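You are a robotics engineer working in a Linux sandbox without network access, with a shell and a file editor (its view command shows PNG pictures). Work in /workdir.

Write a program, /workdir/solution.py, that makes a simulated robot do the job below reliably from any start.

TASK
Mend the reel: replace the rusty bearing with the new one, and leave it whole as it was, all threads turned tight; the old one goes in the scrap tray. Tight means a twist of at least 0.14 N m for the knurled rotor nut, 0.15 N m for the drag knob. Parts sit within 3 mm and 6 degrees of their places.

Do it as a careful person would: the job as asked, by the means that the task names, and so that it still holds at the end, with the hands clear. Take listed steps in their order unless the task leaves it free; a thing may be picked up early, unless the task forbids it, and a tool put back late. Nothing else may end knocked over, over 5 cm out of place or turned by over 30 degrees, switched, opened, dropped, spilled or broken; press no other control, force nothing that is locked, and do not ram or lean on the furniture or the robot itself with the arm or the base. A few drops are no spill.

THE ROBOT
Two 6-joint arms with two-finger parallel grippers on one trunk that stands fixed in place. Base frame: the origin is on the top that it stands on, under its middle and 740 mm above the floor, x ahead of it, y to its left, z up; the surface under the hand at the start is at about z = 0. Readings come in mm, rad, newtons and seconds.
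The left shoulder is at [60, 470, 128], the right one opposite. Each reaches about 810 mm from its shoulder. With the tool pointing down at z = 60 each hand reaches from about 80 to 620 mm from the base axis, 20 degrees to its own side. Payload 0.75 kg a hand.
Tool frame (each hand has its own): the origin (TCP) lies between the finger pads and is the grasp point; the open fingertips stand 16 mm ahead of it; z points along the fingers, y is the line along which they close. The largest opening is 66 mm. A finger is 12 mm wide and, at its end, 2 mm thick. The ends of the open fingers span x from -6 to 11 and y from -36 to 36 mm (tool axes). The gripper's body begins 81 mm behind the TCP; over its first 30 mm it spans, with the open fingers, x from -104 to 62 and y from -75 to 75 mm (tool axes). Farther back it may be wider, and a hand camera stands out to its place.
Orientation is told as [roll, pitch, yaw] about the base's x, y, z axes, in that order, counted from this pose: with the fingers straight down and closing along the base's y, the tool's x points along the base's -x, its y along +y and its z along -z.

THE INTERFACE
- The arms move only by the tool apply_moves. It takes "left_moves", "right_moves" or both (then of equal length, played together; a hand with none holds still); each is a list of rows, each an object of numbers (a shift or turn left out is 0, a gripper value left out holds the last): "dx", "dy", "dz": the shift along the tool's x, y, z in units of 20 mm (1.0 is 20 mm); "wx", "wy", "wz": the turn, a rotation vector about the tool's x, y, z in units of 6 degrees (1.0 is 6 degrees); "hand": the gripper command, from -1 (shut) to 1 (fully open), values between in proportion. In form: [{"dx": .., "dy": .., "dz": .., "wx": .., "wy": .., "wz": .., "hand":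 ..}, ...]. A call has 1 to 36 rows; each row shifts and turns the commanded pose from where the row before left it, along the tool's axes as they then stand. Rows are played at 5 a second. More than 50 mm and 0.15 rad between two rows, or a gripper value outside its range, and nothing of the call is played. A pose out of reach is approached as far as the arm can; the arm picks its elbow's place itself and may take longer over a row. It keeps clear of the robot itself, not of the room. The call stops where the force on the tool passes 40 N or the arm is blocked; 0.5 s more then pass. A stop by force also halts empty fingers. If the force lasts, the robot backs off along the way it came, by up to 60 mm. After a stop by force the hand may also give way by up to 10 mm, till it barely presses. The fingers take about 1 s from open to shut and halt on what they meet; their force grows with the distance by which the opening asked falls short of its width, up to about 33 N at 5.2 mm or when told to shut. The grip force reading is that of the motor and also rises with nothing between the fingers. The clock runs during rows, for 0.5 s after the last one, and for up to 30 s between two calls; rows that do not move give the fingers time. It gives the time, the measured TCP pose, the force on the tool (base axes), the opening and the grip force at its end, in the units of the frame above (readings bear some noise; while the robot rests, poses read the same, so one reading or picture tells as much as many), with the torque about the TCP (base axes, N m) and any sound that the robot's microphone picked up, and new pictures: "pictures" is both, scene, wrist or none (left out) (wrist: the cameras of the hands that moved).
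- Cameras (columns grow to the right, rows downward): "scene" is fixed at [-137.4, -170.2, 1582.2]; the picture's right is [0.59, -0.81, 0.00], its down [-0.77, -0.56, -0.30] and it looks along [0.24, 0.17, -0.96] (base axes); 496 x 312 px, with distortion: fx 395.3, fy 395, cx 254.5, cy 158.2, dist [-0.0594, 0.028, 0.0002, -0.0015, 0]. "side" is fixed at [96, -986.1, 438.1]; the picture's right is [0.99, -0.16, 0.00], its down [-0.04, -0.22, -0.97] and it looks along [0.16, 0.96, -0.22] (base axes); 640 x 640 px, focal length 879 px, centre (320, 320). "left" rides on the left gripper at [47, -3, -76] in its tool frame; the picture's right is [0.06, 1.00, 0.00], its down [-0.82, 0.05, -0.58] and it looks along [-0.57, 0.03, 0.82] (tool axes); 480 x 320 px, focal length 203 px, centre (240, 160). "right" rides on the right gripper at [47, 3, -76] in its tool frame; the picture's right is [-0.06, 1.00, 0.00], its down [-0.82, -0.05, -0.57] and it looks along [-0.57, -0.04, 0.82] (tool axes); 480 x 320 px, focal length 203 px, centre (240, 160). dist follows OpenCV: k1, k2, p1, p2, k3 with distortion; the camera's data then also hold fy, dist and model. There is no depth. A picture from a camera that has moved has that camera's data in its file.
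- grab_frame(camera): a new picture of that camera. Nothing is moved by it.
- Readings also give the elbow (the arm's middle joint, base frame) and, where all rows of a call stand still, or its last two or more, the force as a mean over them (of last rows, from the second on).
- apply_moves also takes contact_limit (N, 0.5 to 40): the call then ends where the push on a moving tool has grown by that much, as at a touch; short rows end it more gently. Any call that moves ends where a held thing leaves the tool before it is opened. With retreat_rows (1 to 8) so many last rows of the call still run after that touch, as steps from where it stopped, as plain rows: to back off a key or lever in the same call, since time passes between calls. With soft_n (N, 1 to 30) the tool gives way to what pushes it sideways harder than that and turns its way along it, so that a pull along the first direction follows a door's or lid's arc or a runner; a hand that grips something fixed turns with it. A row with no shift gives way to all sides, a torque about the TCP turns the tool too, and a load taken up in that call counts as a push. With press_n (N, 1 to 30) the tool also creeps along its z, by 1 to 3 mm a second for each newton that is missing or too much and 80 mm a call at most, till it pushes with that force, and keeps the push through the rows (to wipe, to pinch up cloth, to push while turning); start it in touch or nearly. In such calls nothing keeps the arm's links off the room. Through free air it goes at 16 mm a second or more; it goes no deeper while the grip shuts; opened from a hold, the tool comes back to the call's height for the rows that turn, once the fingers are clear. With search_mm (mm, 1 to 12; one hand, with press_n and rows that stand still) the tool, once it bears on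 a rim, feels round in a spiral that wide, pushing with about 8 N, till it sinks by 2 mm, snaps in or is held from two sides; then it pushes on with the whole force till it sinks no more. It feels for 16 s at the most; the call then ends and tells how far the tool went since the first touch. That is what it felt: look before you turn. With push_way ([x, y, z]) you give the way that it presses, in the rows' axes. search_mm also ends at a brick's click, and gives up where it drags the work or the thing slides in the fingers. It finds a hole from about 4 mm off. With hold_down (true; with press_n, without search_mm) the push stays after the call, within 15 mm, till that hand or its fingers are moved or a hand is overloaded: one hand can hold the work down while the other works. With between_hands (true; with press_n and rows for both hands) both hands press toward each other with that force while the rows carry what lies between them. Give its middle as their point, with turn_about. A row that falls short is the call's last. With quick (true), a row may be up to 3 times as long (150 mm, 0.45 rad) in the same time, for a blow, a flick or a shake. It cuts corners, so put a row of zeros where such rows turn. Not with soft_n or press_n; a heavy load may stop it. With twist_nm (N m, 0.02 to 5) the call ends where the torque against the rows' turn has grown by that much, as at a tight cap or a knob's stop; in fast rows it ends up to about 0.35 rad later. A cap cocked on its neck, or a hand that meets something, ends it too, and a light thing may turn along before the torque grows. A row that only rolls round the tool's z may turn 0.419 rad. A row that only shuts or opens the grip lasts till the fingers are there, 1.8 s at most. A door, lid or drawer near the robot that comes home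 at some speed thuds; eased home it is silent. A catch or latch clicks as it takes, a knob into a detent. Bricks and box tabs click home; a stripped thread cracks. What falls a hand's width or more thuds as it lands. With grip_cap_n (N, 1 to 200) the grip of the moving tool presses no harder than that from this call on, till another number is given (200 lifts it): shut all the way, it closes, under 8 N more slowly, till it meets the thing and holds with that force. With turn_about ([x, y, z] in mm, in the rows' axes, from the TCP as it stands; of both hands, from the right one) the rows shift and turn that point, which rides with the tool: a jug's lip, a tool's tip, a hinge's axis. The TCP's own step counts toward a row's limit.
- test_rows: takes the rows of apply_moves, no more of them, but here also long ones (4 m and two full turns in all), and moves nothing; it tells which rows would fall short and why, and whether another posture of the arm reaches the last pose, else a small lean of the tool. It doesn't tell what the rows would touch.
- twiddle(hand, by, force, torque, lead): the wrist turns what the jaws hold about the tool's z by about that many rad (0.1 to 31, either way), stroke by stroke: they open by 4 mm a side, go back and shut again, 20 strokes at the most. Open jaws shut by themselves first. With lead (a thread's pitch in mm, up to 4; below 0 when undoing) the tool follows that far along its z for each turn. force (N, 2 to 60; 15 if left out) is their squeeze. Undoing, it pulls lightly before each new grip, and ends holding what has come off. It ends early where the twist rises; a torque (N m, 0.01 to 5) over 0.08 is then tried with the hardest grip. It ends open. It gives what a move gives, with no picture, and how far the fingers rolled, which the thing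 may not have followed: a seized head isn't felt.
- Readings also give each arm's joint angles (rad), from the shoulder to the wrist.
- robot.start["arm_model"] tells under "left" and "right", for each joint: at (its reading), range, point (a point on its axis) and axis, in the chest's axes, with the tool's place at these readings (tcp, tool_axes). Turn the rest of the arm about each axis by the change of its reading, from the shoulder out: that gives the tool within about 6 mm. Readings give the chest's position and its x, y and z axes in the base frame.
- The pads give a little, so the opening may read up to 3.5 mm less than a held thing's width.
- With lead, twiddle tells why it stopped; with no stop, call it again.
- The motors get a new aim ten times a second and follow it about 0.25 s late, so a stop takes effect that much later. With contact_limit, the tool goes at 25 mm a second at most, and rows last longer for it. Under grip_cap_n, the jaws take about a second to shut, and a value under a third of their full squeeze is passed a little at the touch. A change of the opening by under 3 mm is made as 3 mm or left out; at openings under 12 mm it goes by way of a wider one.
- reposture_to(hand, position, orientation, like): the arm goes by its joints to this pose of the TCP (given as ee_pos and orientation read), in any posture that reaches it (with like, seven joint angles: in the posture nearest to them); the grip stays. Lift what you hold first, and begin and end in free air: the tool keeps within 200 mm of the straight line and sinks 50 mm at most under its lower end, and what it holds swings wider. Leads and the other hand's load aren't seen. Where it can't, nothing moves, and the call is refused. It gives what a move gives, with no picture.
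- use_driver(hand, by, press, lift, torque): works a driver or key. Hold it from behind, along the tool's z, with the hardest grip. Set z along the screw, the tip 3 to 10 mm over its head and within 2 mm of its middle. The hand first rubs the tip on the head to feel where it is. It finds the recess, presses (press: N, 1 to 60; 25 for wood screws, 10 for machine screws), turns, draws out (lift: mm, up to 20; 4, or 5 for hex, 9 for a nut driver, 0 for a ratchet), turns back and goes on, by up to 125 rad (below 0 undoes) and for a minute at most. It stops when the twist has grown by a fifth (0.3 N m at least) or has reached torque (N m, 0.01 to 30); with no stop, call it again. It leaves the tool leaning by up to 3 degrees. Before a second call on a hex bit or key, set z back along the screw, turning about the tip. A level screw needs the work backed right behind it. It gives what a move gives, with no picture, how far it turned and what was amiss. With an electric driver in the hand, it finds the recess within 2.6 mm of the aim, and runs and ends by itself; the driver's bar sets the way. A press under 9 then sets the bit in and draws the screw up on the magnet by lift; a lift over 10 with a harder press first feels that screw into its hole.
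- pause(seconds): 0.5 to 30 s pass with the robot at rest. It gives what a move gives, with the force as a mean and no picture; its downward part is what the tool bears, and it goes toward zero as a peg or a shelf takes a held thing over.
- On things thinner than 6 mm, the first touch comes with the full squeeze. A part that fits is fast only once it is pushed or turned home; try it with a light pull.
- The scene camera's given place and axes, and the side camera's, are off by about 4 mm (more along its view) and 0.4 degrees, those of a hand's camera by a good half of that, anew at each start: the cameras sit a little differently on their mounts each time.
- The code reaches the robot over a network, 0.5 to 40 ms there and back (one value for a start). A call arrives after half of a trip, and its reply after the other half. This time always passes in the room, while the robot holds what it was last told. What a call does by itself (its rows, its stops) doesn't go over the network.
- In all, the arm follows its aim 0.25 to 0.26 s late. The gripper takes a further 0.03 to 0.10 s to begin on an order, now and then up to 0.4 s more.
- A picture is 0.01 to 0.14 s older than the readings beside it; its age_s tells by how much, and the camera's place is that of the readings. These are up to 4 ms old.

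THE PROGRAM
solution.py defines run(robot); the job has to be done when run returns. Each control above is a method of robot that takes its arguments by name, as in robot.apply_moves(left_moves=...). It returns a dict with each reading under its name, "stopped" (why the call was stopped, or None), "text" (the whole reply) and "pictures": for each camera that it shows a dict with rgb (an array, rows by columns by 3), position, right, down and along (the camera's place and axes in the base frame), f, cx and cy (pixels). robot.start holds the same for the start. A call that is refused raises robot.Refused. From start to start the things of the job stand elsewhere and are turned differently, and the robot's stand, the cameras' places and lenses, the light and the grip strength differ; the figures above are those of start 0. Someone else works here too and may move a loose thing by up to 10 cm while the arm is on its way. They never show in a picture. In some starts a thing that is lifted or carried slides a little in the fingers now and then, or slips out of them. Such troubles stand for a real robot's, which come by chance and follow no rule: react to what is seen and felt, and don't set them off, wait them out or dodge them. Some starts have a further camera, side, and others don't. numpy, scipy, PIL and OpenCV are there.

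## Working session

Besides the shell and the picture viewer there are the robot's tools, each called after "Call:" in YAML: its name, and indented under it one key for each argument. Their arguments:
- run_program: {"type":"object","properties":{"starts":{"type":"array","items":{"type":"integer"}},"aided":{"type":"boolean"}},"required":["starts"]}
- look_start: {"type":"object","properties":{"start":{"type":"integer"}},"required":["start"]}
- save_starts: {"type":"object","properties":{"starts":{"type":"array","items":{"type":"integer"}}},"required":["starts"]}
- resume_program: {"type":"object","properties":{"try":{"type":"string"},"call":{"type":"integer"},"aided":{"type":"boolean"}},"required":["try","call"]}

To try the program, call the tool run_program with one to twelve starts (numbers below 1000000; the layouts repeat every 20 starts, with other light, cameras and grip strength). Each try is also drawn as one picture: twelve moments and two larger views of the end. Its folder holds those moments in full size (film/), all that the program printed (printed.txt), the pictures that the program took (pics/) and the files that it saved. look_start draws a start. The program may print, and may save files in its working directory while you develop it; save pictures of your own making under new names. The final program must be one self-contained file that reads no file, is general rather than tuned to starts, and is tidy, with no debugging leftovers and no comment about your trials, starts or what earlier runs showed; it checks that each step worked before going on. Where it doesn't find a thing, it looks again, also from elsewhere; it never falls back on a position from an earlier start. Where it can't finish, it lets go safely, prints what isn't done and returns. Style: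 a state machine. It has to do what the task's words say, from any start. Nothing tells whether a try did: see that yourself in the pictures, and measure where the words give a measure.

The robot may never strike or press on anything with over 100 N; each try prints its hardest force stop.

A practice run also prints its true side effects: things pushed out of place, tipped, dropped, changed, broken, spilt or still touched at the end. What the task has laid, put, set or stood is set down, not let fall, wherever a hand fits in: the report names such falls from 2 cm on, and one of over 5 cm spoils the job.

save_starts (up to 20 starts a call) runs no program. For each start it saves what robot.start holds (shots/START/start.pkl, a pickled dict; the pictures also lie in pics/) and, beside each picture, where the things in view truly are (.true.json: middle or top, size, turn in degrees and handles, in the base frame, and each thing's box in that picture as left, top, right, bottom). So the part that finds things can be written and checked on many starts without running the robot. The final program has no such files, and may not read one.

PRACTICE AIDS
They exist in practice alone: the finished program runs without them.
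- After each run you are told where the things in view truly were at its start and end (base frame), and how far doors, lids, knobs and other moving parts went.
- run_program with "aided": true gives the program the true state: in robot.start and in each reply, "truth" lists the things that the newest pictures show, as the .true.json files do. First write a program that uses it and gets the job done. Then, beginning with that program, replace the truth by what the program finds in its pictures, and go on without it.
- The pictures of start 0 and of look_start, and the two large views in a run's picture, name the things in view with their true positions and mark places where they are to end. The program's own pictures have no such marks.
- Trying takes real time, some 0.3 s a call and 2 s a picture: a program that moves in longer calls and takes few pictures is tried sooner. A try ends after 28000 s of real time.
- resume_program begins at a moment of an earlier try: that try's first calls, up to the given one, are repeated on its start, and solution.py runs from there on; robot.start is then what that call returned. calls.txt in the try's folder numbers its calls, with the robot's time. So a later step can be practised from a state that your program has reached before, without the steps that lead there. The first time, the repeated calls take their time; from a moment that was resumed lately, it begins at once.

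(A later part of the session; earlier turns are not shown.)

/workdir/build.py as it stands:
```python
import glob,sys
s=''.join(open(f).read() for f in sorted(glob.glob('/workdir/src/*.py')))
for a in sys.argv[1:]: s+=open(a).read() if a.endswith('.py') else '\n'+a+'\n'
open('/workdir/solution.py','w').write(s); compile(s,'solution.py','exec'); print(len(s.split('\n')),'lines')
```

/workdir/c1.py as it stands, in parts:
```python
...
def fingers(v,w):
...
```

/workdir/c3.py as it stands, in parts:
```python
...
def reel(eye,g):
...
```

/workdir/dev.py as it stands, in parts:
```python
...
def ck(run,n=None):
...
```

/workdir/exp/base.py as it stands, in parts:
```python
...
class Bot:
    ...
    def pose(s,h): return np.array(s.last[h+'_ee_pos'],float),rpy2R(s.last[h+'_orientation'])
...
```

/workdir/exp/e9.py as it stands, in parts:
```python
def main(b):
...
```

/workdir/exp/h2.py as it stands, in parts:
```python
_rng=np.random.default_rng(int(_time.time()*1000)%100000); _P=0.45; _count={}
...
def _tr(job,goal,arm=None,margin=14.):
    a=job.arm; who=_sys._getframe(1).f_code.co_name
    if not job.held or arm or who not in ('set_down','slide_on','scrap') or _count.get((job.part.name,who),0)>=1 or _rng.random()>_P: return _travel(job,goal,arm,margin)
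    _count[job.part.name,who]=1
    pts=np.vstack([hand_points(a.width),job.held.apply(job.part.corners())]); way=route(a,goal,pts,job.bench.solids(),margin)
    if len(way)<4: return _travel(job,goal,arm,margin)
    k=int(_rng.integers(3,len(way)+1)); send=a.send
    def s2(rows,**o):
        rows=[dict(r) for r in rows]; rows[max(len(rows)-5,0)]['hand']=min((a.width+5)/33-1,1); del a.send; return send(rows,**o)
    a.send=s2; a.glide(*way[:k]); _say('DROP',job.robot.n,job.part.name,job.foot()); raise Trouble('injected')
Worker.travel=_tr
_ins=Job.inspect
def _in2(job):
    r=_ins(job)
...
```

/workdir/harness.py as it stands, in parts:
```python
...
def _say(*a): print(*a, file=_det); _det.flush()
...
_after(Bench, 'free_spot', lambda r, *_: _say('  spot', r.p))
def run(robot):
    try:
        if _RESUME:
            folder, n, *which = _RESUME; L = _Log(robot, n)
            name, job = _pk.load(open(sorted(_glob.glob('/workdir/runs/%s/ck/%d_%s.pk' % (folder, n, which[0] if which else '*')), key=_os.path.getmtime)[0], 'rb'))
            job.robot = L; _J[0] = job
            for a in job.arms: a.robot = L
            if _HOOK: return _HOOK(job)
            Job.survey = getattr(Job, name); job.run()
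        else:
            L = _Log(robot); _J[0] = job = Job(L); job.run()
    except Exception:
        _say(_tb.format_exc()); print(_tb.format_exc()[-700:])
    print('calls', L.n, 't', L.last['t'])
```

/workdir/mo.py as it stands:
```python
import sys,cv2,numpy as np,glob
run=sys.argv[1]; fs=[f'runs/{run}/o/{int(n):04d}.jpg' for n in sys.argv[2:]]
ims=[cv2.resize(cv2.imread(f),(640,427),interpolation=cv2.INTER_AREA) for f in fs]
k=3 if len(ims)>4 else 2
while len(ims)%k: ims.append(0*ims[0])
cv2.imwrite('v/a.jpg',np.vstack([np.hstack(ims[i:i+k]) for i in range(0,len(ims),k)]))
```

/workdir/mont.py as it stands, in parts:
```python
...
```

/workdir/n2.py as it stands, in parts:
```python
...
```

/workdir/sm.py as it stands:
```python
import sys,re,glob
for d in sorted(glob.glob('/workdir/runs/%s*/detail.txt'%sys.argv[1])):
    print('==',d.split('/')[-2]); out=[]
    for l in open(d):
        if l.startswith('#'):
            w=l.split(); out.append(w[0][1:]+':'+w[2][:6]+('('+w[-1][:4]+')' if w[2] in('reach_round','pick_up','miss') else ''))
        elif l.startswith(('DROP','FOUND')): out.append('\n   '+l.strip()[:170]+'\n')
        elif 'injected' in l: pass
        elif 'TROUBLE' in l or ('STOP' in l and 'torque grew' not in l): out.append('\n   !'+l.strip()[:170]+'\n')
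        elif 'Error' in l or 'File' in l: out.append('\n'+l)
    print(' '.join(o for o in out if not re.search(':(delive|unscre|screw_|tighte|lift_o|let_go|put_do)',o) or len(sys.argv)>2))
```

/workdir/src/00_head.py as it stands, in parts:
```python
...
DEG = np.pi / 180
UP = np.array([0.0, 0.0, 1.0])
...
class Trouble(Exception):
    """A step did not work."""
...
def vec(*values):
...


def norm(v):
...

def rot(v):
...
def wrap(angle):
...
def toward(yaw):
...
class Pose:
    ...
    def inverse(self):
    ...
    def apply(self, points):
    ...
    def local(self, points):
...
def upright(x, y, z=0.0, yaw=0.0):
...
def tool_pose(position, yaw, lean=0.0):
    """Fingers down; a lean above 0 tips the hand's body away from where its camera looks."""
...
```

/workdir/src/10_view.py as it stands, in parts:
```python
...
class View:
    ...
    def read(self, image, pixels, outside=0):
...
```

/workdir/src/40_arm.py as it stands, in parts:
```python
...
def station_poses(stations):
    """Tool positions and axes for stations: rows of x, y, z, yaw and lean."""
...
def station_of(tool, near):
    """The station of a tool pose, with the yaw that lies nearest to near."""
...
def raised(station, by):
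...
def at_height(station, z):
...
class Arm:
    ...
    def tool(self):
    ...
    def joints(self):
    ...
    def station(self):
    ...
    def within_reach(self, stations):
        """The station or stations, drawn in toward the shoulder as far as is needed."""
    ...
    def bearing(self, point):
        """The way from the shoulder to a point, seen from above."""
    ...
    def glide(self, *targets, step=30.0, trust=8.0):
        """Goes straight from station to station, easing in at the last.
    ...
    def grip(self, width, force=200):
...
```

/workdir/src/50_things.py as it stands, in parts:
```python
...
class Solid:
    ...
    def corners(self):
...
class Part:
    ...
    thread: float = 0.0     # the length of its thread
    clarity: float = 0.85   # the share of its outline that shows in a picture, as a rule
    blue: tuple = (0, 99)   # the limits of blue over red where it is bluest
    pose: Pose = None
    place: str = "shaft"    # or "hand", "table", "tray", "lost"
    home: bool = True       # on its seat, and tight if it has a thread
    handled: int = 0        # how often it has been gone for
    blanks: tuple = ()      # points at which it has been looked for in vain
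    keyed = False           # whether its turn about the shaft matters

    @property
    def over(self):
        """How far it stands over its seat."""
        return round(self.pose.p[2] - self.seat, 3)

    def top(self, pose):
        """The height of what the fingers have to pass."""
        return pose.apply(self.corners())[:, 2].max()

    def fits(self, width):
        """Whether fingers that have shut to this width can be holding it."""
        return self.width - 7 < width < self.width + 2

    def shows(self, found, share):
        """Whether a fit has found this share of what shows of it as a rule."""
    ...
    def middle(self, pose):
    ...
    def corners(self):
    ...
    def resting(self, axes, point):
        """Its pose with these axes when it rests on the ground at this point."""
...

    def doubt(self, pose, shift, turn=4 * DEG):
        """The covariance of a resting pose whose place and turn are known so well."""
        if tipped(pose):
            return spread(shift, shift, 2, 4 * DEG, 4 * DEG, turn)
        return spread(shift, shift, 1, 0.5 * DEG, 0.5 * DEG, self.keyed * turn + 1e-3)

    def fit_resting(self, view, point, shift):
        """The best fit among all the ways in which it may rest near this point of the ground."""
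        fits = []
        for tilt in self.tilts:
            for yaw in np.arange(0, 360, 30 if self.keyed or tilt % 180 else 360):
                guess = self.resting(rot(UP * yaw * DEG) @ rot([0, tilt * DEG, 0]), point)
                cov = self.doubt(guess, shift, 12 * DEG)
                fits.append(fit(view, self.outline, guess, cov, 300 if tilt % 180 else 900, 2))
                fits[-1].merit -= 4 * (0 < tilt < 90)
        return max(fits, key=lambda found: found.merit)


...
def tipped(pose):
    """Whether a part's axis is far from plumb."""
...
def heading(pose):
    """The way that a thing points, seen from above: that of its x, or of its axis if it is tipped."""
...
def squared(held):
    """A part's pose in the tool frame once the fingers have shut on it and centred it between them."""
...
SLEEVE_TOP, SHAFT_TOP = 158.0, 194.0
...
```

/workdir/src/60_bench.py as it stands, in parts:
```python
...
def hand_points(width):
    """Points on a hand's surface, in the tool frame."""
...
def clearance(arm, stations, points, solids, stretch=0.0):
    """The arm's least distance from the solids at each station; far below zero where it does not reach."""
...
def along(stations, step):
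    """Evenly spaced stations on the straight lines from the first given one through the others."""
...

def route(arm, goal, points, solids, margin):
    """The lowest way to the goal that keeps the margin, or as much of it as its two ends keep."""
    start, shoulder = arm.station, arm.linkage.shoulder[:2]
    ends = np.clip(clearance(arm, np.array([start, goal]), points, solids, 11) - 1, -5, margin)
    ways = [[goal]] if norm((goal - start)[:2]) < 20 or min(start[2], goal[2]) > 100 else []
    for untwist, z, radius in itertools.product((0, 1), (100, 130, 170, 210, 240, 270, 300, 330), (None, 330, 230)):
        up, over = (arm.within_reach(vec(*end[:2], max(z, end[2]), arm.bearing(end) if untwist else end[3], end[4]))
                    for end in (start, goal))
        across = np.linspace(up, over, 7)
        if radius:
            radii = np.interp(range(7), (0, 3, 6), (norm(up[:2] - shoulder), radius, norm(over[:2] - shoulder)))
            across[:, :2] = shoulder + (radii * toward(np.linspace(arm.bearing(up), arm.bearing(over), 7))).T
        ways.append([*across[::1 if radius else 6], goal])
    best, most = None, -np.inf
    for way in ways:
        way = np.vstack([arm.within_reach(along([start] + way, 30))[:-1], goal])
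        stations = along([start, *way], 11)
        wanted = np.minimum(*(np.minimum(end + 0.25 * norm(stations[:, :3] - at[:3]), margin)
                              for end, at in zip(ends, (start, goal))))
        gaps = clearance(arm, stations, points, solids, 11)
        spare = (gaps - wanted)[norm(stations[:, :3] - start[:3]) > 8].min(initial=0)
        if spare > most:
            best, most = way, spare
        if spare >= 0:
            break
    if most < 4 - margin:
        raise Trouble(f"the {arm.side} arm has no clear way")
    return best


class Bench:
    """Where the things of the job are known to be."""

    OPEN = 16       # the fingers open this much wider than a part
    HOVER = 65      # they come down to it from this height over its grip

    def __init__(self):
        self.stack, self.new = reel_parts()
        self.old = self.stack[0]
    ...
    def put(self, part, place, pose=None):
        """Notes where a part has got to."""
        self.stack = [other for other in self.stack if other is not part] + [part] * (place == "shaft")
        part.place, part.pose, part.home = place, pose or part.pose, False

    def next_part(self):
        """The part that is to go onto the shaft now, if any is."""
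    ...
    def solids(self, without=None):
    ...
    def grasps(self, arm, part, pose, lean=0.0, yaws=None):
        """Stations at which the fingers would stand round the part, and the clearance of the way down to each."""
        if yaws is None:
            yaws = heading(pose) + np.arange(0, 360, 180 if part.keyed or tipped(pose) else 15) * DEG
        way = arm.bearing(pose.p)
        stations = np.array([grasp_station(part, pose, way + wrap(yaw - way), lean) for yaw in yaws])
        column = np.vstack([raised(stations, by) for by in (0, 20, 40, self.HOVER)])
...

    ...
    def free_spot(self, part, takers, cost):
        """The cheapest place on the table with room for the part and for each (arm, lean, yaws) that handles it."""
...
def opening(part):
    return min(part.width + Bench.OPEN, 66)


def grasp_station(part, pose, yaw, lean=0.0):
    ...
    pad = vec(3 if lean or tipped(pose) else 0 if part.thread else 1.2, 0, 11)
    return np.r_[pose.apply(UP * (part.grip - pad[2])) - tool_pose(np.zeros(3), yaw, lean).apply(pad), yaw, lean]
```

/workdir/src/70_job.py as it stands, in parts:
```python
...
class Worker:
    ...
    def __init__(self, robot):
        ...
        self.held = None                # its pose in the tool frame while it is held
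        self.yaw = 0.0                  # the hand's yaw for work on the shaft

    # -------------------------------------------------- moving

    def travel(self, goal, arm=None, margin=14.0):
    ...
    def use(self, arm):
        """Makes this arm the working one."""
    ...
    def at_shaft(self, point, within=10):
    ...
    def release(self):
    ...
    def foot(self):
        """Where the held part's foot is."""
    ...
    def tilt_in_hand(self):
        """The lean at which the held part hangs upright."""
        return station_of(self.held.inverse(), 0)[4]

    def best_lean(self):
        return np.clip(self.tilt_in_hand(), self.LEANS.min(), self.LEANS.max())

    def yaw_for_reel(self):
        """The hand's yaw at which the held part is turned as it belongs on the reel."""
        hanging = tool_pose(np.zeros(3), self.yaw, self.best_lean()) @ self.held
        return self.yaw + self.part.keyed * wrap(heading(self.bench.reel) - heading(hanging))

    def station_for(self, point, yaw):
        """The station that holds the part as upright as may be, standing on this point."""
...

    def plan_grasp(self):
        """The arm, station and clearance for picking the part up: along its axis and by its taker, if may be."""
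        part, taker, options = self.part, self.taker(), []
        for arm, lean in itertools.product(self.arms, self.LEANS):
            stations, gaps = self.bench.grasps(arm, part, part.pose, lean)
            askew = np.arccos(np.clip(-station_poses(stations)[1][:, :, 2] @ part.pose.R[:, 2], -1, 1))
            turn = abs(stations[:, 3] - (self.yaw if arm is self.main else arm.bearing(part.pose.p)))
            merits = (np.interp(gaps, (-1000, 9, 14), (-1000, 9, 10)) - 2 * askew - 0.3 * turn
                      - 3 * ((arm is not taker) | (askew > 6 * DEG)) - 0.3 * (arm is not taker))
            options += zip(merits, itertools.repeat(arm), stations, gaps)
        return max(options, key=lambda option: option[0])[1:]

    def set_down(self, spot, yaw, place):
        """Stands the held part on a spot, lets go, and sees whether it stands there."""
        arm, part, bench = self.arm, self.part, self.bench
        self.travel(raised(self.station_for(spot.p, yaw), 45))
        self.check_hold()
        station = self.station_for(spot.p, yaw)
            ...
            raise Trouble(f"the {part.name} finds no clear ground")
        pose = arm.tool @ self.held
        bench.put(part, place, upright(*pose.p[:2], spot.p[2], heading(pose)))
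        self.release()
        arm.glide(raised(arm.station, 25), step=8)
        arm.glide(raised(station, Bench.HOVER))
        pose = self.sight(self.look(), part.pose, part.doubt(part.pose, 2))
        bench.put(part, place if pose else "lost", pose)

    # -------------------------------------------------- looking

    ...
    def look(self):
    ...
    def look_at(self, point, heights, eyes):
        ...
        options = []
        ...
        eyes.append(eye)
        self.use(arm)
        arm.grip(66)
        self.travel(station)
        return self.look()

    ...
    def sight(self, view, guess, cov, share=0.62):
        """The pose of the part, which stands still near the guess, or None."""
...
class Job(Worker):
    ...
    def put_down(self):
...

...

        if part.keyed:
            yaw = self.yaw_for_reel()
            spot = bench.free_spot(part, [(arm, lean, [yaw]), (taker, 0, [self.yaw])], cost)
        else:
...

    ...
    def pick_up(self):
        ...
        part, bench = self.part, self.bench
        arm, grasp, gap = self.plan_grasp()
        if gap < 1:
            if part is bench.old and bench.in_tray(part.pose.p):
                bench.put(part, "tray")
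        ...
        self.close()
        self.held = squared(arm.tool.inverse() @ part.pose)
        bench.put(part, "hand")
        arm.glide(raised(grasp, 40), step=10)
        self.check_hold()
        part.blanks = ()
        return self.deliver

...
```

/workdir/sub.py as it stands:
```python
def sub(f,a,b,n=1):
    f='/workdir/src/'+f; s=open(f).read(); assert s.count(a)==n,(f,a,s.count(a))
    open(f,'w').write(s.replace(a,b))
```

```bash
cd /workdir; python sm.py 022 | grep -v "^$" | cut -c1-330 | awk '!/TROUBLE/ || ++c[substr($0,10,30)]<3' | awk 'length>25 || /==/' | head -70
```

```text
== 022_start21
0:survey 21:reach_(knob) 95:reach_(pack) 134:reach_(spoo) 172:reach_(nut) 252:reach_(roto) 301:reach_(bear) 342:pick_u(bear) 375:scrap 390:pick_u(bear) 409:slide_ 457:pick_u(roto) 472:slide_ 
   !#473 STOP stopped in row 5 (left hand): the held thing left the tool; the commanded pose is now the  ['heard: thud']
   !#473 TROUBLE the left arm was stopped in row 5 (left hand): the held thing left the tool; the commanded pose is now the measured one | st [-151.2  100.1  202.8] [-0.5  0.
 473:recove 476:miss(roto) 477:search 477:inspec 480:pick_u(roto) 501:slide_ 
   !#501 TROUBLE the left arm has no clear way | st [-152.   153.9   68.2] [-15.9  -0. ] F [ 0.5  0.  -4.6] Tz 0.0 w 55.4 29.1
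   !#503 TROUBLE the left arm has no clear way | st [-153.   153.3   88.9] [-16.4  -0.1] F [ 1.1 -0.6 -5. ] Tz 0.05 w 55.4 29.1
   !#517 TROUBLE there is no room on the table for the rotor | st [-145.2  149.6  165.7] [-15.1   0.5] F [ 0.7 -1.1 -4.4] Tz -0.03 w 55.4 29.0
   !#519 TROUBLE there is no room on the table for the rotor | st [-143.2  149.7  175.2] [-15.    0.5] F [-0.3  0.  -4. ] Tz 0.03 w 55.4 28.8
== 022_start23
0:survey 21:reach_(knob) 92:reach_(pack) 126:reach_(spoo) 163:reach_(nut) 242:reach_(roto) 286:reach_(bear) 328:pick_u(bear) 
   !#339 TROUBLE the right arm has no clear way | st [ -40.4 -175.8  139. ] [102.2  -0. ] F [-0.1  0.6  0.1] Tz -0.01 w 43.0 0.1
 339:recove 341:pick_u(bear) 
   !#342 TROUBLE the right arm has no clear way | st [ -39.6 -177.   148.8] [102.5  -0.3] F [-1.  -0.8 -1.1] Tz -0.01 w 43.0 0.0
 342:recove 344:pick_u(bear) 
 345:recove 347:pick_u(bear) 
 348:recove 350:pick_u(bear) 
 351:recove 353:pick_u(bear) 
 354:recove 356:pick_u(bear) 
 357:recove 359:pick_u(bear) 
 360:recove 362:pick_u(bear) 
 363:recove 365:pick_u(bear) 
 366:recove 368:pick_u(bear) 
 369:recove 371:pick_u(bear) 
 372:recove 374:pick_u(bear) 
== 022_start26
0:survey 21:reach_(knob) 102:reach_(pack) 133:reach_(spoo) 173:reach_(nut) 251:reach_(roto) 295:reach_(bear) 337:pick_u(bear) 360:scrap 376:pick_u(bear) 395:slide_ 442:pick_u(roto) 458:slide_ 506:pick_u(nut) 522:slide_ 618:pick_u(spoo) 633:slide_ 671:pick_u(pack) 689:slide_ 708:pick_u(knob) 726:slide_ 787:withdr
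== 022_start28
0:survey 21:reach_(knob) 93:reach_(pack) 125:reach_(spoo) 162:reach_(nut) 239:reach_(roto) 284:reach_(bear) 329:pick_u(bear) 354:scrap 
   !#355 STOP stopped in row 7 (right hand): the held thing left the tool; the commanded pose is now the
   !#355 TROUBLE the right arm was stopped in row 7 (right hand): the held thing left the tool; the commanded pose is now the measured one | st [ -72.3 -216.6  139.6] [42.3 -
 355:recove 358:miss(bear) 359:search 359:inspec 365:pick_u(bear) 365:lose 
   !#365 TROUBLE no hand gets at the rusty bearing | st [ -44.4 -169.6   91.8] [163.8  -0.2] F [-0.1 -0.3  0.8] Tz 0.03 w 66.0 0.1
 365:recove 367:miss(bear) 368:search 368:inspec 371:search 371:inspec 374:pick_u(bear) 374:lose 
   !#374 TROUBLE no hand gets at the rusty bearing | st [ -45.6 -172.2   87.4] [63.5 -0.5] F [-0.7 -0.7  0.8] Tz 0.0 w 66.0 0.1
 374:recove 376:miss(bear) 377:search 380:search 380:inspec 383:search 383:inspec 386:search 389:search 389:inspec 392:search 395:search 399:search 402:search 
 403:recove 405:search 409:search 412:search 415:search 418:search 422:search 426:search 429:search 432:search 436:search 439:search 443:search 443:inspec 446:search 446:withdr
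== 022_start29
0:survey 21:reach_(knob) 89:reach_(pack) 124:reach_(spoo) 162:reach_(nut) 238:reach_(roto) 
   !#253 STOP stopped in row 1 (left hand): the held thing left the tool; the commanded pose is now the
   !#253 TROUBLE the left arm was stopped in row 1 (left hand): the held thing left the tool; the commanded pose is now the measured one | st [  1.9   0.1 136.1] [ 0. -0.] F 
 253:recove 256:miss(roto) 261:reach_(roto) 304:reach_(bear) 345:pick_u(bear) 369:scrap 385:pick_u(bear) 407:slide_ 452:pick_u(roto) 467:slide_ 516:pick_u(nut) 532:slide_ 610:pick_u(spoo) 625:slide_ 662:pick_u(pack) 675:slide_ 695:pick_u(knob) 711:slide_ 766:withdr
== 022_start30
0:survey 21:reach_(knob) 99:reach_(pack) 130:reach_(spoo) 171:reach_(nut) 250:reach_(roto) 295:reach_(bear) 342:pick_u(bear) 370:scrap 386:pick_u(bear) 404:slide_ 453:pick_u(roto) 475:slide_ 524:pick_u(nut) 544:slide_ 638:pick_u(spoo) 661:slide_ 696:pick_u(pack) 709:slide_ 729:pick_u(knob) 745:slide_ 803:withdr
== 022_start31
0:survey 29:reach_(knob) 104:reach_(pack) 136:reach_(spoo) 177:reach_(nut) 258:reach_(roto) 300:reach_(bear) 343:pick_u(bear) 369:scrap 371:scrap 387:pick_u(bear) 387:lose 
   !#387 TROUBLE no hand gets at the new bearing | st [-108.  -287.5   90.8] [15.7 -0.8] F [-0.1 -0.2 -3.6] Tz -0.01 w 43.9 0.1
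 387:recove 389:miss(bear) 390:search 393:search 393:inspec 396:pick_u(bear) 424:pick_u(bear) 439:slide_ 484:pick_u(roto) 500:slide_ 549:pick_u(nut) 564:slide_ 648:pick_u(spoo) 663:slide_ 700:pick_u(pack) 713:slide_ 733:pick_u(knob) 752:slide_ 816:withdr
== 022_start32
0:survey 21:reach_(knob) 93:reach_(pack) 128:reach_(spoo) 168:reach_(nut) 246:reach_(roto) 290:reach_(bear) 335:pick_u(bear) 363:scrap 380:pick_u(bear) 411:pick_u(bear) 430:slide_ 481:pick_u(roto) 497:slide_ 555:pick_u(nut) 572:slide_ 682:pick_u(spoo) 697:slide_ 736:pick_u(pack) 749:slide_ 772:pick_u(knob) 794:slide_ 856:withdr
== 022_start35
0:survey 21:reach_(knob) 91:reach_(pack) 124:reach_(spoo) 172:reach_(nut) 257:reach_(roto) 307:reach_(bear) 356:pick_u(bear) 384:scrap 400:pick_u(bear) 429:pick_u(bear) 446:slide_ 492:pick_u(roto) 510:slide_ 560:pick_u(nut) 576:slide_ 682:pick_u(spoo) 698:slide_ 738:pick_u(pack) 752:slide_ 775:pick_u(knob) 792:slide_ 857:withdr
== 022_start37
0:survey 21:reach_(knob) 95:reach_(pack) 130:reach_(spoo) 169:reach_(nut) 245:reach_(roto) 288:reach_(bear) 328:pick_u(bear) 351:scrap 367:pick_u(bear) 371:lose 371:miss(bear) 372:search 375:search 375:inspec 378:pick_u(bear) 412:pick_u(bear) 429:slide_ 478:pick_u(roto) 494:slide_ 541:pick_u(nut) 557:slide_ 633:pick_u(spoo) 648:
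== 022_start38
0:survey 21:reach_(knob) 94:reach_(pack) 126:reach_(spoo) 166:reach_(nut) 243:reach_(roto) 288:reach_(bear) 329:pick_u(bear) 356:scrap 372:pick_u(bear) 376:lose 376:miss(bear) 377:search 377:inspec 380:pick_u(bear) 410:pick_u(bear) 428:slide_ 473:pick_u(roto) 489:slide_ 540:pick_u(nut) 554:slide_ 639:pick_u(spoo) 654:slide_ 690:
== 022_start44
0:survey 21:reach_(knob) 101:reach_(pack) 131:reach_(spoo) 170:reach_(nut) 250:reach_(roto) 295:reach_(bear) 335:pick_u(bear) 362:scrap 378:pick_u(bear) 393:slide_ 439:pick_u(roto) 458:slide_ 507:pick_u(nut) 523:slide_ 610:pick_u(spoo) 631:slide_ 669:pick_u(pack) 685:slide_ 707:pick_u(knob) 723:slide_ 783:withdr
```

```bash
cd /workdir && cat > n4.py <<'E'
from dev import *
def why(job,arm,goal,margin=14):
    b=job.bench; pts=hand_points(arm.width)
    if job.held and arm is job.arm: pts=np.vstack([pts,job.held.apply(job.part.corners())])
    start=arm.station; S=b.solids(); print('start',start[:3],start[3:]/DEG,'goal',goal[:3],goal[3:]/DEG)
    for nm,s in (('start',start),('goal',goal)): print(nm,np.round([clearance(arm,s[None],pts,[so],11)[0] for so in S]))
    shoulder=arm.linkage.shoulder[:2]
    for z in (100,170,240,330):
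        up, over = (arm.within_reach(at_height(end, max(z, end[2]))) for end in (start, goal))
        way = np.vstack([arm.within_reach(along([start,up,over,goal], 30))[:-1], goal]); st = along([start, *way], 11)
        G=np.array([clearance(arm,st,pts,[so],11) for so in S]); i,j=np.unravel_index(G.argmin(),G.shape)
        print(z,'min %.1f solid %d'%(G.min(),i),st[j][:3],round(st[j][3]/DEG),j,len(st),'joints',arm.linkage.joints(Pose(*station_poses(st[j])))/DEG)
if __name__=='__main__':
    job=ck('022_start21',501); why(job,job.arm,job.station_for(job.bench.reel.p + UP * (SHAFT_TOP + 16), job.yaw_for_reel()))
    print(job.bench.reel.p,[(p.name,p.place,p.pose.p) for p in job.bench.parts])
    job=ck('022_start23',341); arm,g,gap=job.plan_grasp(); print(gap,job.bench.reel.p,job.bench.tray.p,job.bench.old.pose.p); why(job,arm,raised(g,65))
    job=ck('022_start28',365); b=job.bench; print(b.reel.p,heading(b.reel)/DEG,b.tray.p,heading(b.tray)/DEG,b.old.pose.p,b.old.pose.R[:,2],b.tray.local(b.old.middle(b.old.pose)))
    for arm in job.arms:
        print(arm.side,[b.grasps(arm,b.old,b.old.pose,l)[1] for l in job.LEANS])
E
python n4.py; python mo.py 022_start28 359 365 368 374
```

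```text
start [ 39.04 253.07  68.2 ] [-15.92  -0.03] goal [190.41  99.15 237.47] [180.08  -0.36]
start [100. 100.  57. 100. 100. 100. 100. 100. 100.  82.  55. 100. 100. 100. 100. 100. 100. 100.  17.  76.  95. 100.]
goal [-1000. -1000. -1000. -1000. -1000. -1000. -1000. -1000. -1000. -1000. -1000. -1000. -1000. -1000. -1000. -1000. -1000. -1000. -1000. -1000. -1000. -1000.]
100 min -1000.0 solid 0 [125.76 164.89 178.76] 96 58 101 joints [ -77.83   -8.14  108.71   -0.02   79.22 -174.2 ]
170 min -1000.0 solid 0 [125.76 164.89 208.66] 96 66 109 joints [ -77.83   -8.89  103.73   -0.02   84.94 -174.2 ]
240 min -1000.0 solid 0 [125.76 164.89 240.  ] 96 72 115 joints [ -77.83   -9.08   97.94   -0.02   90.93 -174.2 ]
330 min -1000.0 solid 0 [125.76 164.89 330.  ] 96 81 135 joints [ -77.83   -6.07   77.21   -0.02  108.65 -174.21]
[191.02  99.15  -0.  ] [('rusty bearing', 'tray', array([ 265.2 , -108.75,    3.33])), ('rotor', 'hand', array([ 38.57, 253.09,  40.75])), ('rotor nut', 'table', array([258.91, 202.92,   0.51])), ('spool', 'table', array([133.49, 249.02,  -0.07])), ('drag pack', 'table', array([ 69.11, 122.57,  -0.47])), ('drag knob', 'table', array([196.06, 217.43,   0.14])), ('new bearing', 'shaft', array([191.02,  99.15,  95.  ]))]
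13.54031957995705 [190.87  97.33  -0.  ] [ 213.54 -185.74    0.  ] [116.86  -4.56  -1.38]
start [151.57 -79.33 148.02] [102.41  -0.14] goal [117.69  -3.67  87.12] [44.59  0.  ]
start [ 44.  99. 100. 100. 100. 100.  87. 100. 100. 100. 100. 100. 100. 100. 100. 100. 100. 100. 100. 100. 100. 100. 100.]
goal [ 16.  93. 100.  80.  78.  22.  17.  96.  82. 100. 100. 100. 100. 100. 100. 100.  57. 100. 100. 100. 100. 100. 100.]
100 min 3.7 solid 0 [125.59 -21.33 111.21] 58 23 33 joints [81.68 20.99 83.59  0.01 75.44 23.59]
170 min 3.7 solid 0 [125.59 -21.33 170.  ] 58 24 41 joints [81.68 19.05 75.17  0.01 85.8  23.59]
240 min 3.7 solid 0 [125.59 -21.33 240.  ] 58 34 60 joints [81.68 19.78 60.65  0.01 99.6  23.6 ]
330 min -1.6 solid 0 [112.09 -47.92 330.  ] 45 50 78 joints [ 82.96  20.49  41.3    0.   118.21  38.37]
[304.58 103.11  -0.  ] -0.06311636957359275 [ 216.5  -148.31    0.  ] -63.81821027463336 [266.33 -73.23  14.83] [-0.68  0.73 -0.  ] [-53.06  75.57  14.8 ]
left [array([   -2.58, -1000.  ]), array([-1000.  ,    -2.53]), array([   -2.36, -1000.  ]), array([-1000.  ,    -2.38]), array([   -2.22, -1000.  ]), array([-1000.  ,    -2.27]), array([   -2.18, -1000.  ]), array([-1000.  ,    -2.27]), array([   -2.4, -1000. ])]
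right [array([-2.58, -2.75]), array([-2.8 , -2.53]), array([-2.36, -2.97]), array([-2.94, -2.38]), array([-2.22, -2.9 ]), array([-2.95, -2.27]), array([-2.18, -2.9 ]), array([-2.85, -2.27]), array([-2.4 , -2.76])]
```

View /workdir/v/a.jpg

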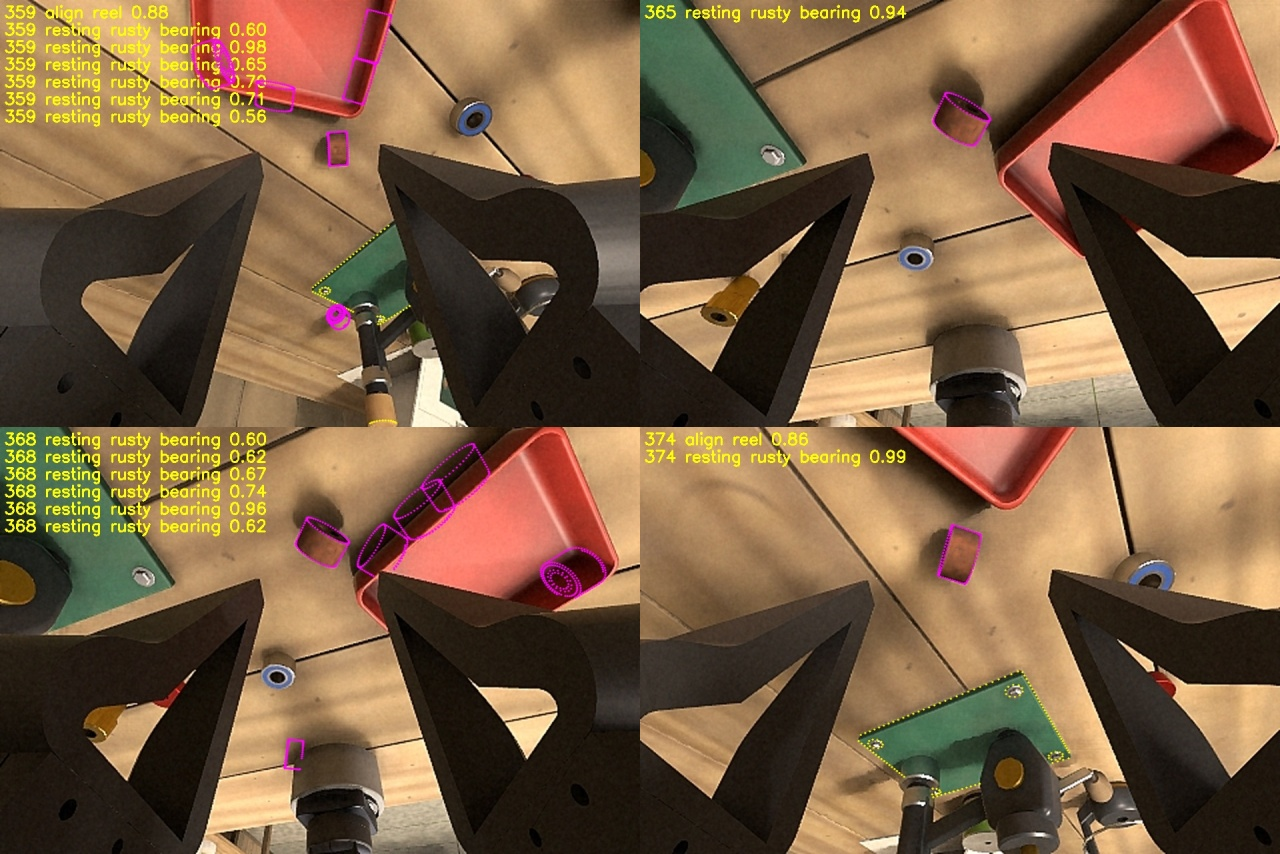

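```bash
cd /workdir && python - <<'E'
from sub import sub
s=open('src/60_bench.py').read()
a=s.index('def route('); b=s.index('class Bench')
s=s[:a]+'''def ways(arm, start, goal):
    """Ways from one station to another: the plain ones from low to high, and then detours drawn by lot."""
    shoulder, random = arm.linkage.shoulder[:2], np.random.default_rng(0)
    if norm((goal - start)[:2]) < 20 or min(start[2], goal[2]) > 100:
        yield [goal]
    for scatter, z, radius in itertools.product((0, 1, 1, 1, 2, 2, 2), (100, 130, 170, 210, 240, 270, 300, 330),
                                                (None, 330, 230)):
        up, over = (arm.within_reach(at_height(end, max(z, end[2])) + scatter * random.normal(0, (25, 25, 0, 0.4, 0)))
                    for end in (start, goal))
        across = np.linspace(up, over, 7 if radius else 2)
        if radius:
            radii = np.interp(range(7), (0, 3, 6), (norm(up[:2] - shoulder), radius, norm(over[:2] - shoulder)))
            across[:, :2] = shoulder + (radii * toward(np.linspace(arm.bearing(up), arm.bearing(over), 7))).T
        yield [*across, goal]


def route(arm, goal, points, solids, margin):
    """The first way to the goal that keeps the margin, or as much of it as its two ends keep."""
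    start = arm.station
    ends = np.clip(clearance(arm, np.array([start, goal]), points, solids, 11) - 1, -5, margin)
    best, most = None, -np.inf
    for way in ways(arm, start, goal):
        way = np.vstack([arm.within_reach(along([start] + way, 30))[:-1], goal])
        stations = along([start, *way], 11)
        wanted = np.minimum(*(np.minimum(end + 0.25 * norm(stations[:, :3] - at[:3]), margin)
                              for end, at in zip(ends, (start, goal))))
        gaps = clearance(arm, stations, points, solids, 11)
        spare = (gaps - wanted)[norm(stations[:, :3] - start[:3]) > 8].min(initial=0)
        if spare > most + 0.5 or spare >= 0:
            best, most = way, spare
        if spare >= 0:
            break
    if most < 4 - margin:
        raise Trouble(f"the {arm.side} arm has no clear way")
    return best


'''+s[b:]
open('src/60_bench.py','w').write(s)
# grip by the faces
sub('50_things.py','''    keyed = False           # whether its turn about the shaft matters
''','''    by_faces: bool = False  # whether it lies on its side and is taken by its two ends
    keyed = False           # whether its turn about the shaft matters
''')
sub('50_things.py','''    def top(self, pose):
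        """The height of what''','''    @property
    def span(self):
        """Its size between the fingers."""
        return self.height if self.by_faces else self.width

    def top(self, pose):
        """The height of what''')
sub('50_things.py','self.width - 7 < width < self.width + 2','self.span - 7 < width < self.span + 2')
sub('50_things.py','''            for yaw in np.arange(0, 360, 30 if self.keyed or tilt % 180 else 360):
                guess = self.resting(rot(UP * yaw * DEG) @ rot([0, tilt * DEG, 0]), point)
''','''            for turn in range(-90, 90, 30) if self.keyed else range(0, 360, 30 if tilt % 180 else 360):
                guess = self.resting(rot(UP * (heading(self.pose) + turn * DEG)) @ rot([0, tilt * DEG, 0]), point)
''')
sub('60_bench.py','''            yaws = heading(pose) + np.arange(0, 360, 180 if part.keyed or tipped(pose) else 15) * DEG
''','''            yaws = heading(pose) + (np.arange(0, 360, 180 if part.keyed or tipped(pose) else 15) + 90 * part.by_faces) * DEG
''')
sub('60_bench.py','min(part.width + Bench.OPEN, 66)','min(part.span + Bench.OPEN, 66)')
sub('60_bench.py','''    return np.r_[pose.apply(UP * (part.grip - pad[2])) - tool_pose(np.zeros(3), yaw, lean).apply(pad), yaw, lean]
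''','''    point = part.middle(pose) if part.by_faces else pose.apply(UP * (part.grip - pad[2]))
    return np.r_[point - tool_pose(np.zeros(3), yaw, lean).apply(pad), yaw, lean]
''')
sub('60_bench.py','''        part.place, part.pose, part.home = place, pose or part.pose, False
''','''        part.place, part.pose, part.home = place, pose or part.pose, False
        part.by_faces &= place == "hand"
''')
sub('70_job.py','''        return station_of(self.held.inverse(), 0)[4]

    def best_lean(self):
        return np.clip(self.tilt_in_hand(), self.LEANS.min(), self.LEANS.max())
''','''        return np.pi if self.part.by_faces else station_of(self.held.inverse(), 0)[4]

    def best_lean(self):
        return 0.0 if self.part.by_faces else np.clip(self.tilt_in_hand(), self.LEANS.min(), self.LEANS.max())
''')
sub('70_job.py','''        return self.yaw + self.part.keyed * wrap(heading(self.bench.reel) - heading(hanging))
''','''        way = self.main.bearing(self.bench.reel.p)
        return way + wrap(self.yaw + self.part.keyed * (heading(self.bench.reel) - heading(hanging)) - way)
''')
sub('70_job.py','''                      - 3 * ((arm is not taker) | (askew > 6 * DEG)) - 0.3 * (arm is not taker))
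''','''                      - 3 * ((arm is not taker) | (askew > 6 * DEG)) - 0.3 * (arm is not taker)
                      - 2 * sum(norm((stations - tried) * [1, 1, 1, 30, 60]) < 20 for tried in self.tried))
''')
sub('70_job.py','''        self.yaw = 0.0                  # the hand's yaw for work on the shaft
''','''        self.yaw = 0.0                  # the hand's yaw for work on the shaft
        self.tried = []                 # the grasps that have come to nothing since the last good one
''')
sub('70_job.py','''        arm, grasp, gap = self.plan_grasp()
        if gap < 1:
''','''        part.by_faces = False
        arm, grasp, gap = self.plan_grasp()
        if gap < 3 and abs(part.pose.R[2, 2]) < 0.2:
            part.by_faces = True
            arm, grasp, gap = self.plan_grasp()
        if gap < 1:
''')
sub('70_job.py','''        self.use(arm)
        self.release()
        self.travel(raised(grasp, Bench.HOVER))
''','''        self.tried.append(grasp)
        self.use(arm)
        self.release()
        self.travel(raised(grasp, Bench.HOVER))
''')
sub('70_job.py','''        self.held = squared(arm.tool.inverse() @ part.pose)
''','''        self.held = arm.tool.inverse() @ part.pose
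        if not part.by_faces:
            self.held = squared(self.held)
''')
sub('70_job.py','''        part.blanks = ()
''','''        part.blanks, self.tried = (), []
''')
sub('70_job.py','''        pose = arm.tool @ self.held
        bench.put(part, place, upright(*pose.p[:2], spot.p[2], heading(pose)))
        self.release()
        arm.glide(raised(arm.station, 25), step=8)
        arm.glide(raised(station, Bench.HOVER))
        pose = self.sight(self.look(), part.pose, part.doubt(part.pose, 2))
        bench.put(part, place if pose else "lost", pose)
''','''        pose = arm.tool @ self.held
        stands = pose.R[2, 2] > 0.8
        self.release()
        bench.put(part, place, upright(*pose.p[:2], spot.p[2], heading(pose)))
        arm.glide(raised(arm.station, 25), step=8)
        arm.glide(raised(station, Bench.HOVER))
        pose = stands and self.sight(self.look(), part.pose, part.doubt(part.pose, 2))
        bench.put(part, place if pose else "lost", pose)
''')
sub('70_job.py','''        if part.keyed:
            yaw = self.yaw_for_reel()
''','''        if part.by_faces:
            yaw = arm.station[3]
            spot = bench.free_spot(part, [(arm, 0, [yaw])], cost)
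        elif part.keyed:
            yaw = self.yaw_for_reel()
''')
E
grep -n "def put_down" -A30 src/70_job.py; grep -n "def free_spot" -A22 src/60_bench.py
```

```text
391:    def put_down(self):
392-        """Stands the part on a free spot from which the arm that needs it next can take it."""
393-        arm, part, bench, taker = self.arm, self.part, self.bench, self.taker()
394-        lean = self.best_lean() * (abs(self.best_lean()) > 5 * DEG)
395-        side = np.sign(arm.linkage.shoulder[1])
396-
397-        def cost(spots):
398-            if arm is not taker:
399-                return np.maximum(*(norm(spots - each.linkage.shoulder) for each in self.arms))
400-            if part in (bench.old, bench.new):
401-                return norm(spots - part.pose.p)
402-            return norm(spots - bench.reel.p) + 3 * np.maximum(80 - side * spots[:, 1], 0)
403-
404-        if part.by_faces:
405-            yaw = arm.station[3]
406-            spot = bench.free_spot(part, [(arm, 0, [yaw])], cost)
407-        elif part.keyed:
408-            yaw = self.yaw_for_reel()
409-            spot = bench.free_spot(part, [(arm, lean, [yaw]), (taker, 0, [self.yaw])], cost)
410-        else:
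411-            spot = bench.free_spot(part, [(arm, lean, None), (taker, 0, None)], cost)
412-            yaw = bench.best_grasp(arm, part, spot, arm.station[3], lean)[3]
413-        bench.shunned.append(spot.p)
414-        self.set_down(spot, yaw, "table")
415-        bench.shunned.pop()
416-        return self.choose
417-
418-    def scrap(self):
419-        """Stands the rusty bearing in the tray."""
420-        arm, bench = self.arm, self.bench
421-        station = bench.best_grasp(arm, self.part, bench.tray_floor(), arm.station[3], self.best_lean())
180:    def free_spot(self, part, takers, cost):
181-        """The cheapest place on the table with room for the part and for each (arm, lean, yaws) that handles it."""
182-        spots = grid((-10, 450), (-400, 600), 16)
183-        avoided = [Solid(upright(*point[:2]), radius=10, top=1) for point in self.shunned]
184-        avoided += [Solid(self.tray, (-55, 55), (-45, 45), top=1)]
185-        if part is not self.new and self.new.place == "table":
186-            avoided.append(Solid(self.new.pose, radius=70, top=1))
187-        room = np.min([solid.distance(spots) for solid in self.solids(without=part) + avoided], 0)
188-        room -= part.solid(upright(0, 0)).radius
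189-        for arm, lean, _ in takers:
190-            out = norm((spots - arm.linkage.shoulder)[:, :2])
191-            room[(out < 180) | (out > 580 + 200 * abs(lean))] = -1
192-        order = np.argsort(cost(spots))
193-        for margin in (22, 14, 7):
194-            for spot in spots[order][room[order] > margin]:
195-                pose = Pose(spot, self.reel.R)
196-                if all(self.grasps(arm, part, pose, *how)[1].max() > min(margin, 16) for arm, *how in takers):
197-                    return pose
198-        raise Trouble(f"there is no room on the table for the {part.name}")
199-
200-
201-def opening(part):
202-    return min(part.span + Bench.OPEN, 66)
```

```bash
cd /workdir && python - <<'E'
from sub import sub
s=open('src/70_job.py').read()
a=s.index('    def plan_grasp'); b=s.index('    def set_down')
s=s[:a]+'''    def plan_grasp(self):
        """The arm, station and clearance for picking the part up: along its axis and by its taker, if may be."""
        part, taker, options = self.part, self.taker(), []
        for (pose, by_faces), arm, lean in itertools.product(part.holds(), self.arms, self.LEANS):
            part.by_faces = by_faces
            stations, gaps = self.bench.grasps(arm, part, pose, lean)
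            askew = np.arccos(np.clip(-station_poses(stations)[1][:, :, 2] @ pose.R[:, 2], -1, 1))
            turn = abs(stations[:, 3] - (self.yaw if arm is self.main else arm.bearing(pose.p)))
            merits = (np.interp(gaps, (-1000, 9, 14), (-1000, 9, 10)) - 2 * askew - 0.3 * turn - by_faces * (3 + abs(lean))
                      - 3 * ((arm is not taker) | (askew > 6 * DEG)) - 0.3 * (arm is not taker)
                      - 2 * sum(norm((stations - tried) * [1, 1, 1, 30, 60]) < 20 for tried in self.tried))
            best = merits.argmax()
            options.append((merits[best], arm, stations[best], gaps[best], pose, by_faces))
        _, arm, station, gap, part.pose, part.by_faces = max(options, key=lambda option: option[0])
        return arm, station, gap

'''+s[b:]
open('src/70_job.py','w').write(s)
sub('70_job.py','''        part.by_faces = False
        arm, grasp, gap = self.plan_grasp()
        if gap < 3 and abs(part.pose.R[2, 2]) < 0.2:
            part.by_faces = True
            arm, grasp, gap = self.plan_grasp()
''','''        arm, grasp, gap = self.plan_grasp()
''')
sub('50_things.py','''    def doubt(self, pose, shift''','''    def holds(self):
        """The ways to take it, as its pose and whether by its faces; on its side, like ends may swap their parts."""
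        if abs(self.pose.R[2, 2]) > 0.2:
            return [(self.pose, False)]
        swapped = Pose(self.pose.apply(UP * self.height), rot(np.pi * UP) @ self.pose.R)
        return [(self.pose, False), (self.pose, True)] + [(swapped, False)] * (max(self.tilts) == 90)

    def doubt(self, pose, shift''')
sub('50_things.py','like ends may swap their parts.','either of two like ends may be its top.')
sub('60_bench.py','''    def free_spot(self, part, takers, cost):
''','''    def free_spot(self, part, takers, cost, margins):
''')
sub('60_bench.py','for margin in (22, 14, 7):','for margin in margins:')
sub('70_job.py','''        if part.by_faces:
            yaw = arm.station[3]
            spot = bench.free_spot(part, [(arm, 0, [yaw])], cost)
        elif part.keyed:
            yaw = self.yaw_for_reel()
            spot = bench.free_spot(part, [(arm, lean, [yaw]), (taker, 0, [self.yaw])], cost)
        else:
            spot = bench.free_spot(part, [(arm, lean, None), (taker, 0, None)], cost)
''','''        margins = (75, 50, 22, 14, 7) if abs(self.tilt_in_hand() - lean) > 25 * DEG else (22, 14, 7)
        if part.keyed:
            yaw = self.yaw_for_reel()
            spot = bench.free_spot(part, [(arm, lean, [yaw]), (taker, 0, [self.yaw])], cost, margins)
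        else:
            spot = bench.free_spot(part, [(arm, lean, None), (taker, 0, None)], cost, margins)
''')
E
cat > n5.py <<'E'
from dev import *
def fix(job):
    job.tried=[]; return job
job=fix(ck('022_start21',501)); a=job.arm; t=time.time()
pts=np.vstack([hand_points(a.width),job.held.apply(job.part.corners())]); g=job.station_for(job.bench.reel.p + UP * (SHAFT_TOP + 16), job.yaw_for_reel()); print(g, len(route(a,g,pts,job.bench.solids(),14)),time.time()-t)
job=fix(ck('022_start23',341)); arm,g,gap=job.plan_grasp(); t=time.time(); w=route(arm,raised(g,65),hand_points(43),job.bench.solids(),14); print(w,clearance(arm,along(w,5),hand_points(43),job.bench.solids(),11).min(),time.time()-t)
job=fix(ck('022_start28',365)); t=time.time(); arm,g,gap=job.plan_grasp(); print(arm.side,g,gap,job.part.by_faces,time.time()-t)
E
python n5.py; python n2.py
```

```text
[190.41  99.15 237.47  -3.14  -0.01] 34 0.27504754066467285
[[167.78 -83.65 148.02   1.69  -0.  ]
 [183.99 -87.97 148.02   1.59  -0.  ]
 [177.18 -79.66 142.69   1.49  -0.  ]
 [170.36 -71.36 137.35   1.38  -0.  ]
 [163.55 -63.05 132.02   1.28  -0.  ]
 [156.74 -54.75 126.68   1.17  -0.  ]
 [149.92 -46.44 121.34   1.07  -0.  ]
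 [143.11 -38.14 116.01   0.96  -0.  ]
 [136.3  -29.83 110.67   0.86  -0.  ]
 [129.48 -21.53 105.34   0.75  -0.  ]
 [122.67 -13.22 100.     0.65   0.  ]
 [120.18  -8.45  93.56   0.71   0.  ]
 [117.69  -3.67  87.12   0.78   0.  ]] 16.02905314653981 0.24271678924560547
right [263.1  -65.31  25.8    0.75   0.  ] 13.578534449457184 True 0.24248218536376953
0 168 12.824990034103394
```

```bash
cd /workdir && python - <<'E'
s=open('/workdir/harness.py').read()
s=s.replace("def run(robot):\n    try:","_print = print\ndef print(*a):\n    if str(a[0]).startswith(('The reel', 'Not done', 'Traceback', 'calls')) or 'Error' in str(a[0]): _print(*[str(x)[:(70 if str(x).startswith('Not') else 700)] for x in a])\ndef run(robot):\n    try:")
open('/workdir/harness.py','w').write(s)
s=open('/workdir/exp/h2.py').read()
s=s.replace("_P=0.45","_P=0.3")
s=s.replace("""    k=int(_rng.integers(3,len(way)+1)); send=a.send
""","""    k=int(_rng.integers(3,len(way)+1)); send=a.send
    if _rng.random()<.6 and job.part.name!='rotor' and not job.at_shaft(way[k-1],80):
        for _ in range(10):
            g=way[k-1]+vec(0,0,0,0,_rng.choice([-1,1])*_rng.uniform(.5,.8))
            if clearance(a,along([way[k-1],g],10),pts,job.bench.solids()).min()>15:
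                a.glide(*way[:k]); a.glide(g); a.grip(a.width+5); _say('DROP tilted',job.robot.n,job.part.name,job.foot()); a.glide(way[k-1]); raise Trouble('injected')
""")
open('/workdir/exp/h2.py','w').write(s)
s=open('/workdir/sm.py').read()
s='''import sys,re,glob
for d in sorted(glob.glob('/workdir/runs/%s*/detail.txt'%sys.argv[1])):
    print('==',d.split('/')[-2],end=' '); out=[]; last=None; hot=0; seen={}
    for l in open(d):
        if l.startswith('#'):
            w=l.split(); name=w[2][:6]
            if name in ('recove','miss','lose'): hot=6
            if hot>0 and name not in ('delive','recove','lose','unscre','screw_','tighte','let_go') or name=='withdr':
                if name==last and name=='search': out[-1]+='+'
                else: out.append(w[0][1:]+':'+name+('('+w[-1][:4]+')' if w[2] in('reach_round','pick_up','miss') else ''))
                last=name
                if name not in ('search','inspec'): hot-=1
        elif l.startswith('DROP'): out.append('\\n   '+l.strip()[:170])
        elif l.startswith('FOUND'): out.append('<'+re.sub(r"[ ]+"," ",re.sub(r"[{}':,]|centre|yaw|\\.\\d","",l.strip()[5:]))+'>')
        elif 'injected' in l: pass
        elif 'TROUBLE' in l:
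            m=l.split('TROUBLE')[1].split('|')[0].split('; the comm')[0].split('(the read')[0]; seen[m]=seen.get(m,0)+1
            if seen[m]<3: out.append('\\n   !'+l.split()[0]+m)
            else: out.append('!')
        elif 'Error' in l or 'File' in l: out.append('\\n'+l)
    print(' '.join(out)[:1800])
'''
open('/workdir/sm.py','w').write(s)
E
python build.py harness.py exp/h2.py
```

```text
2044 lines
```

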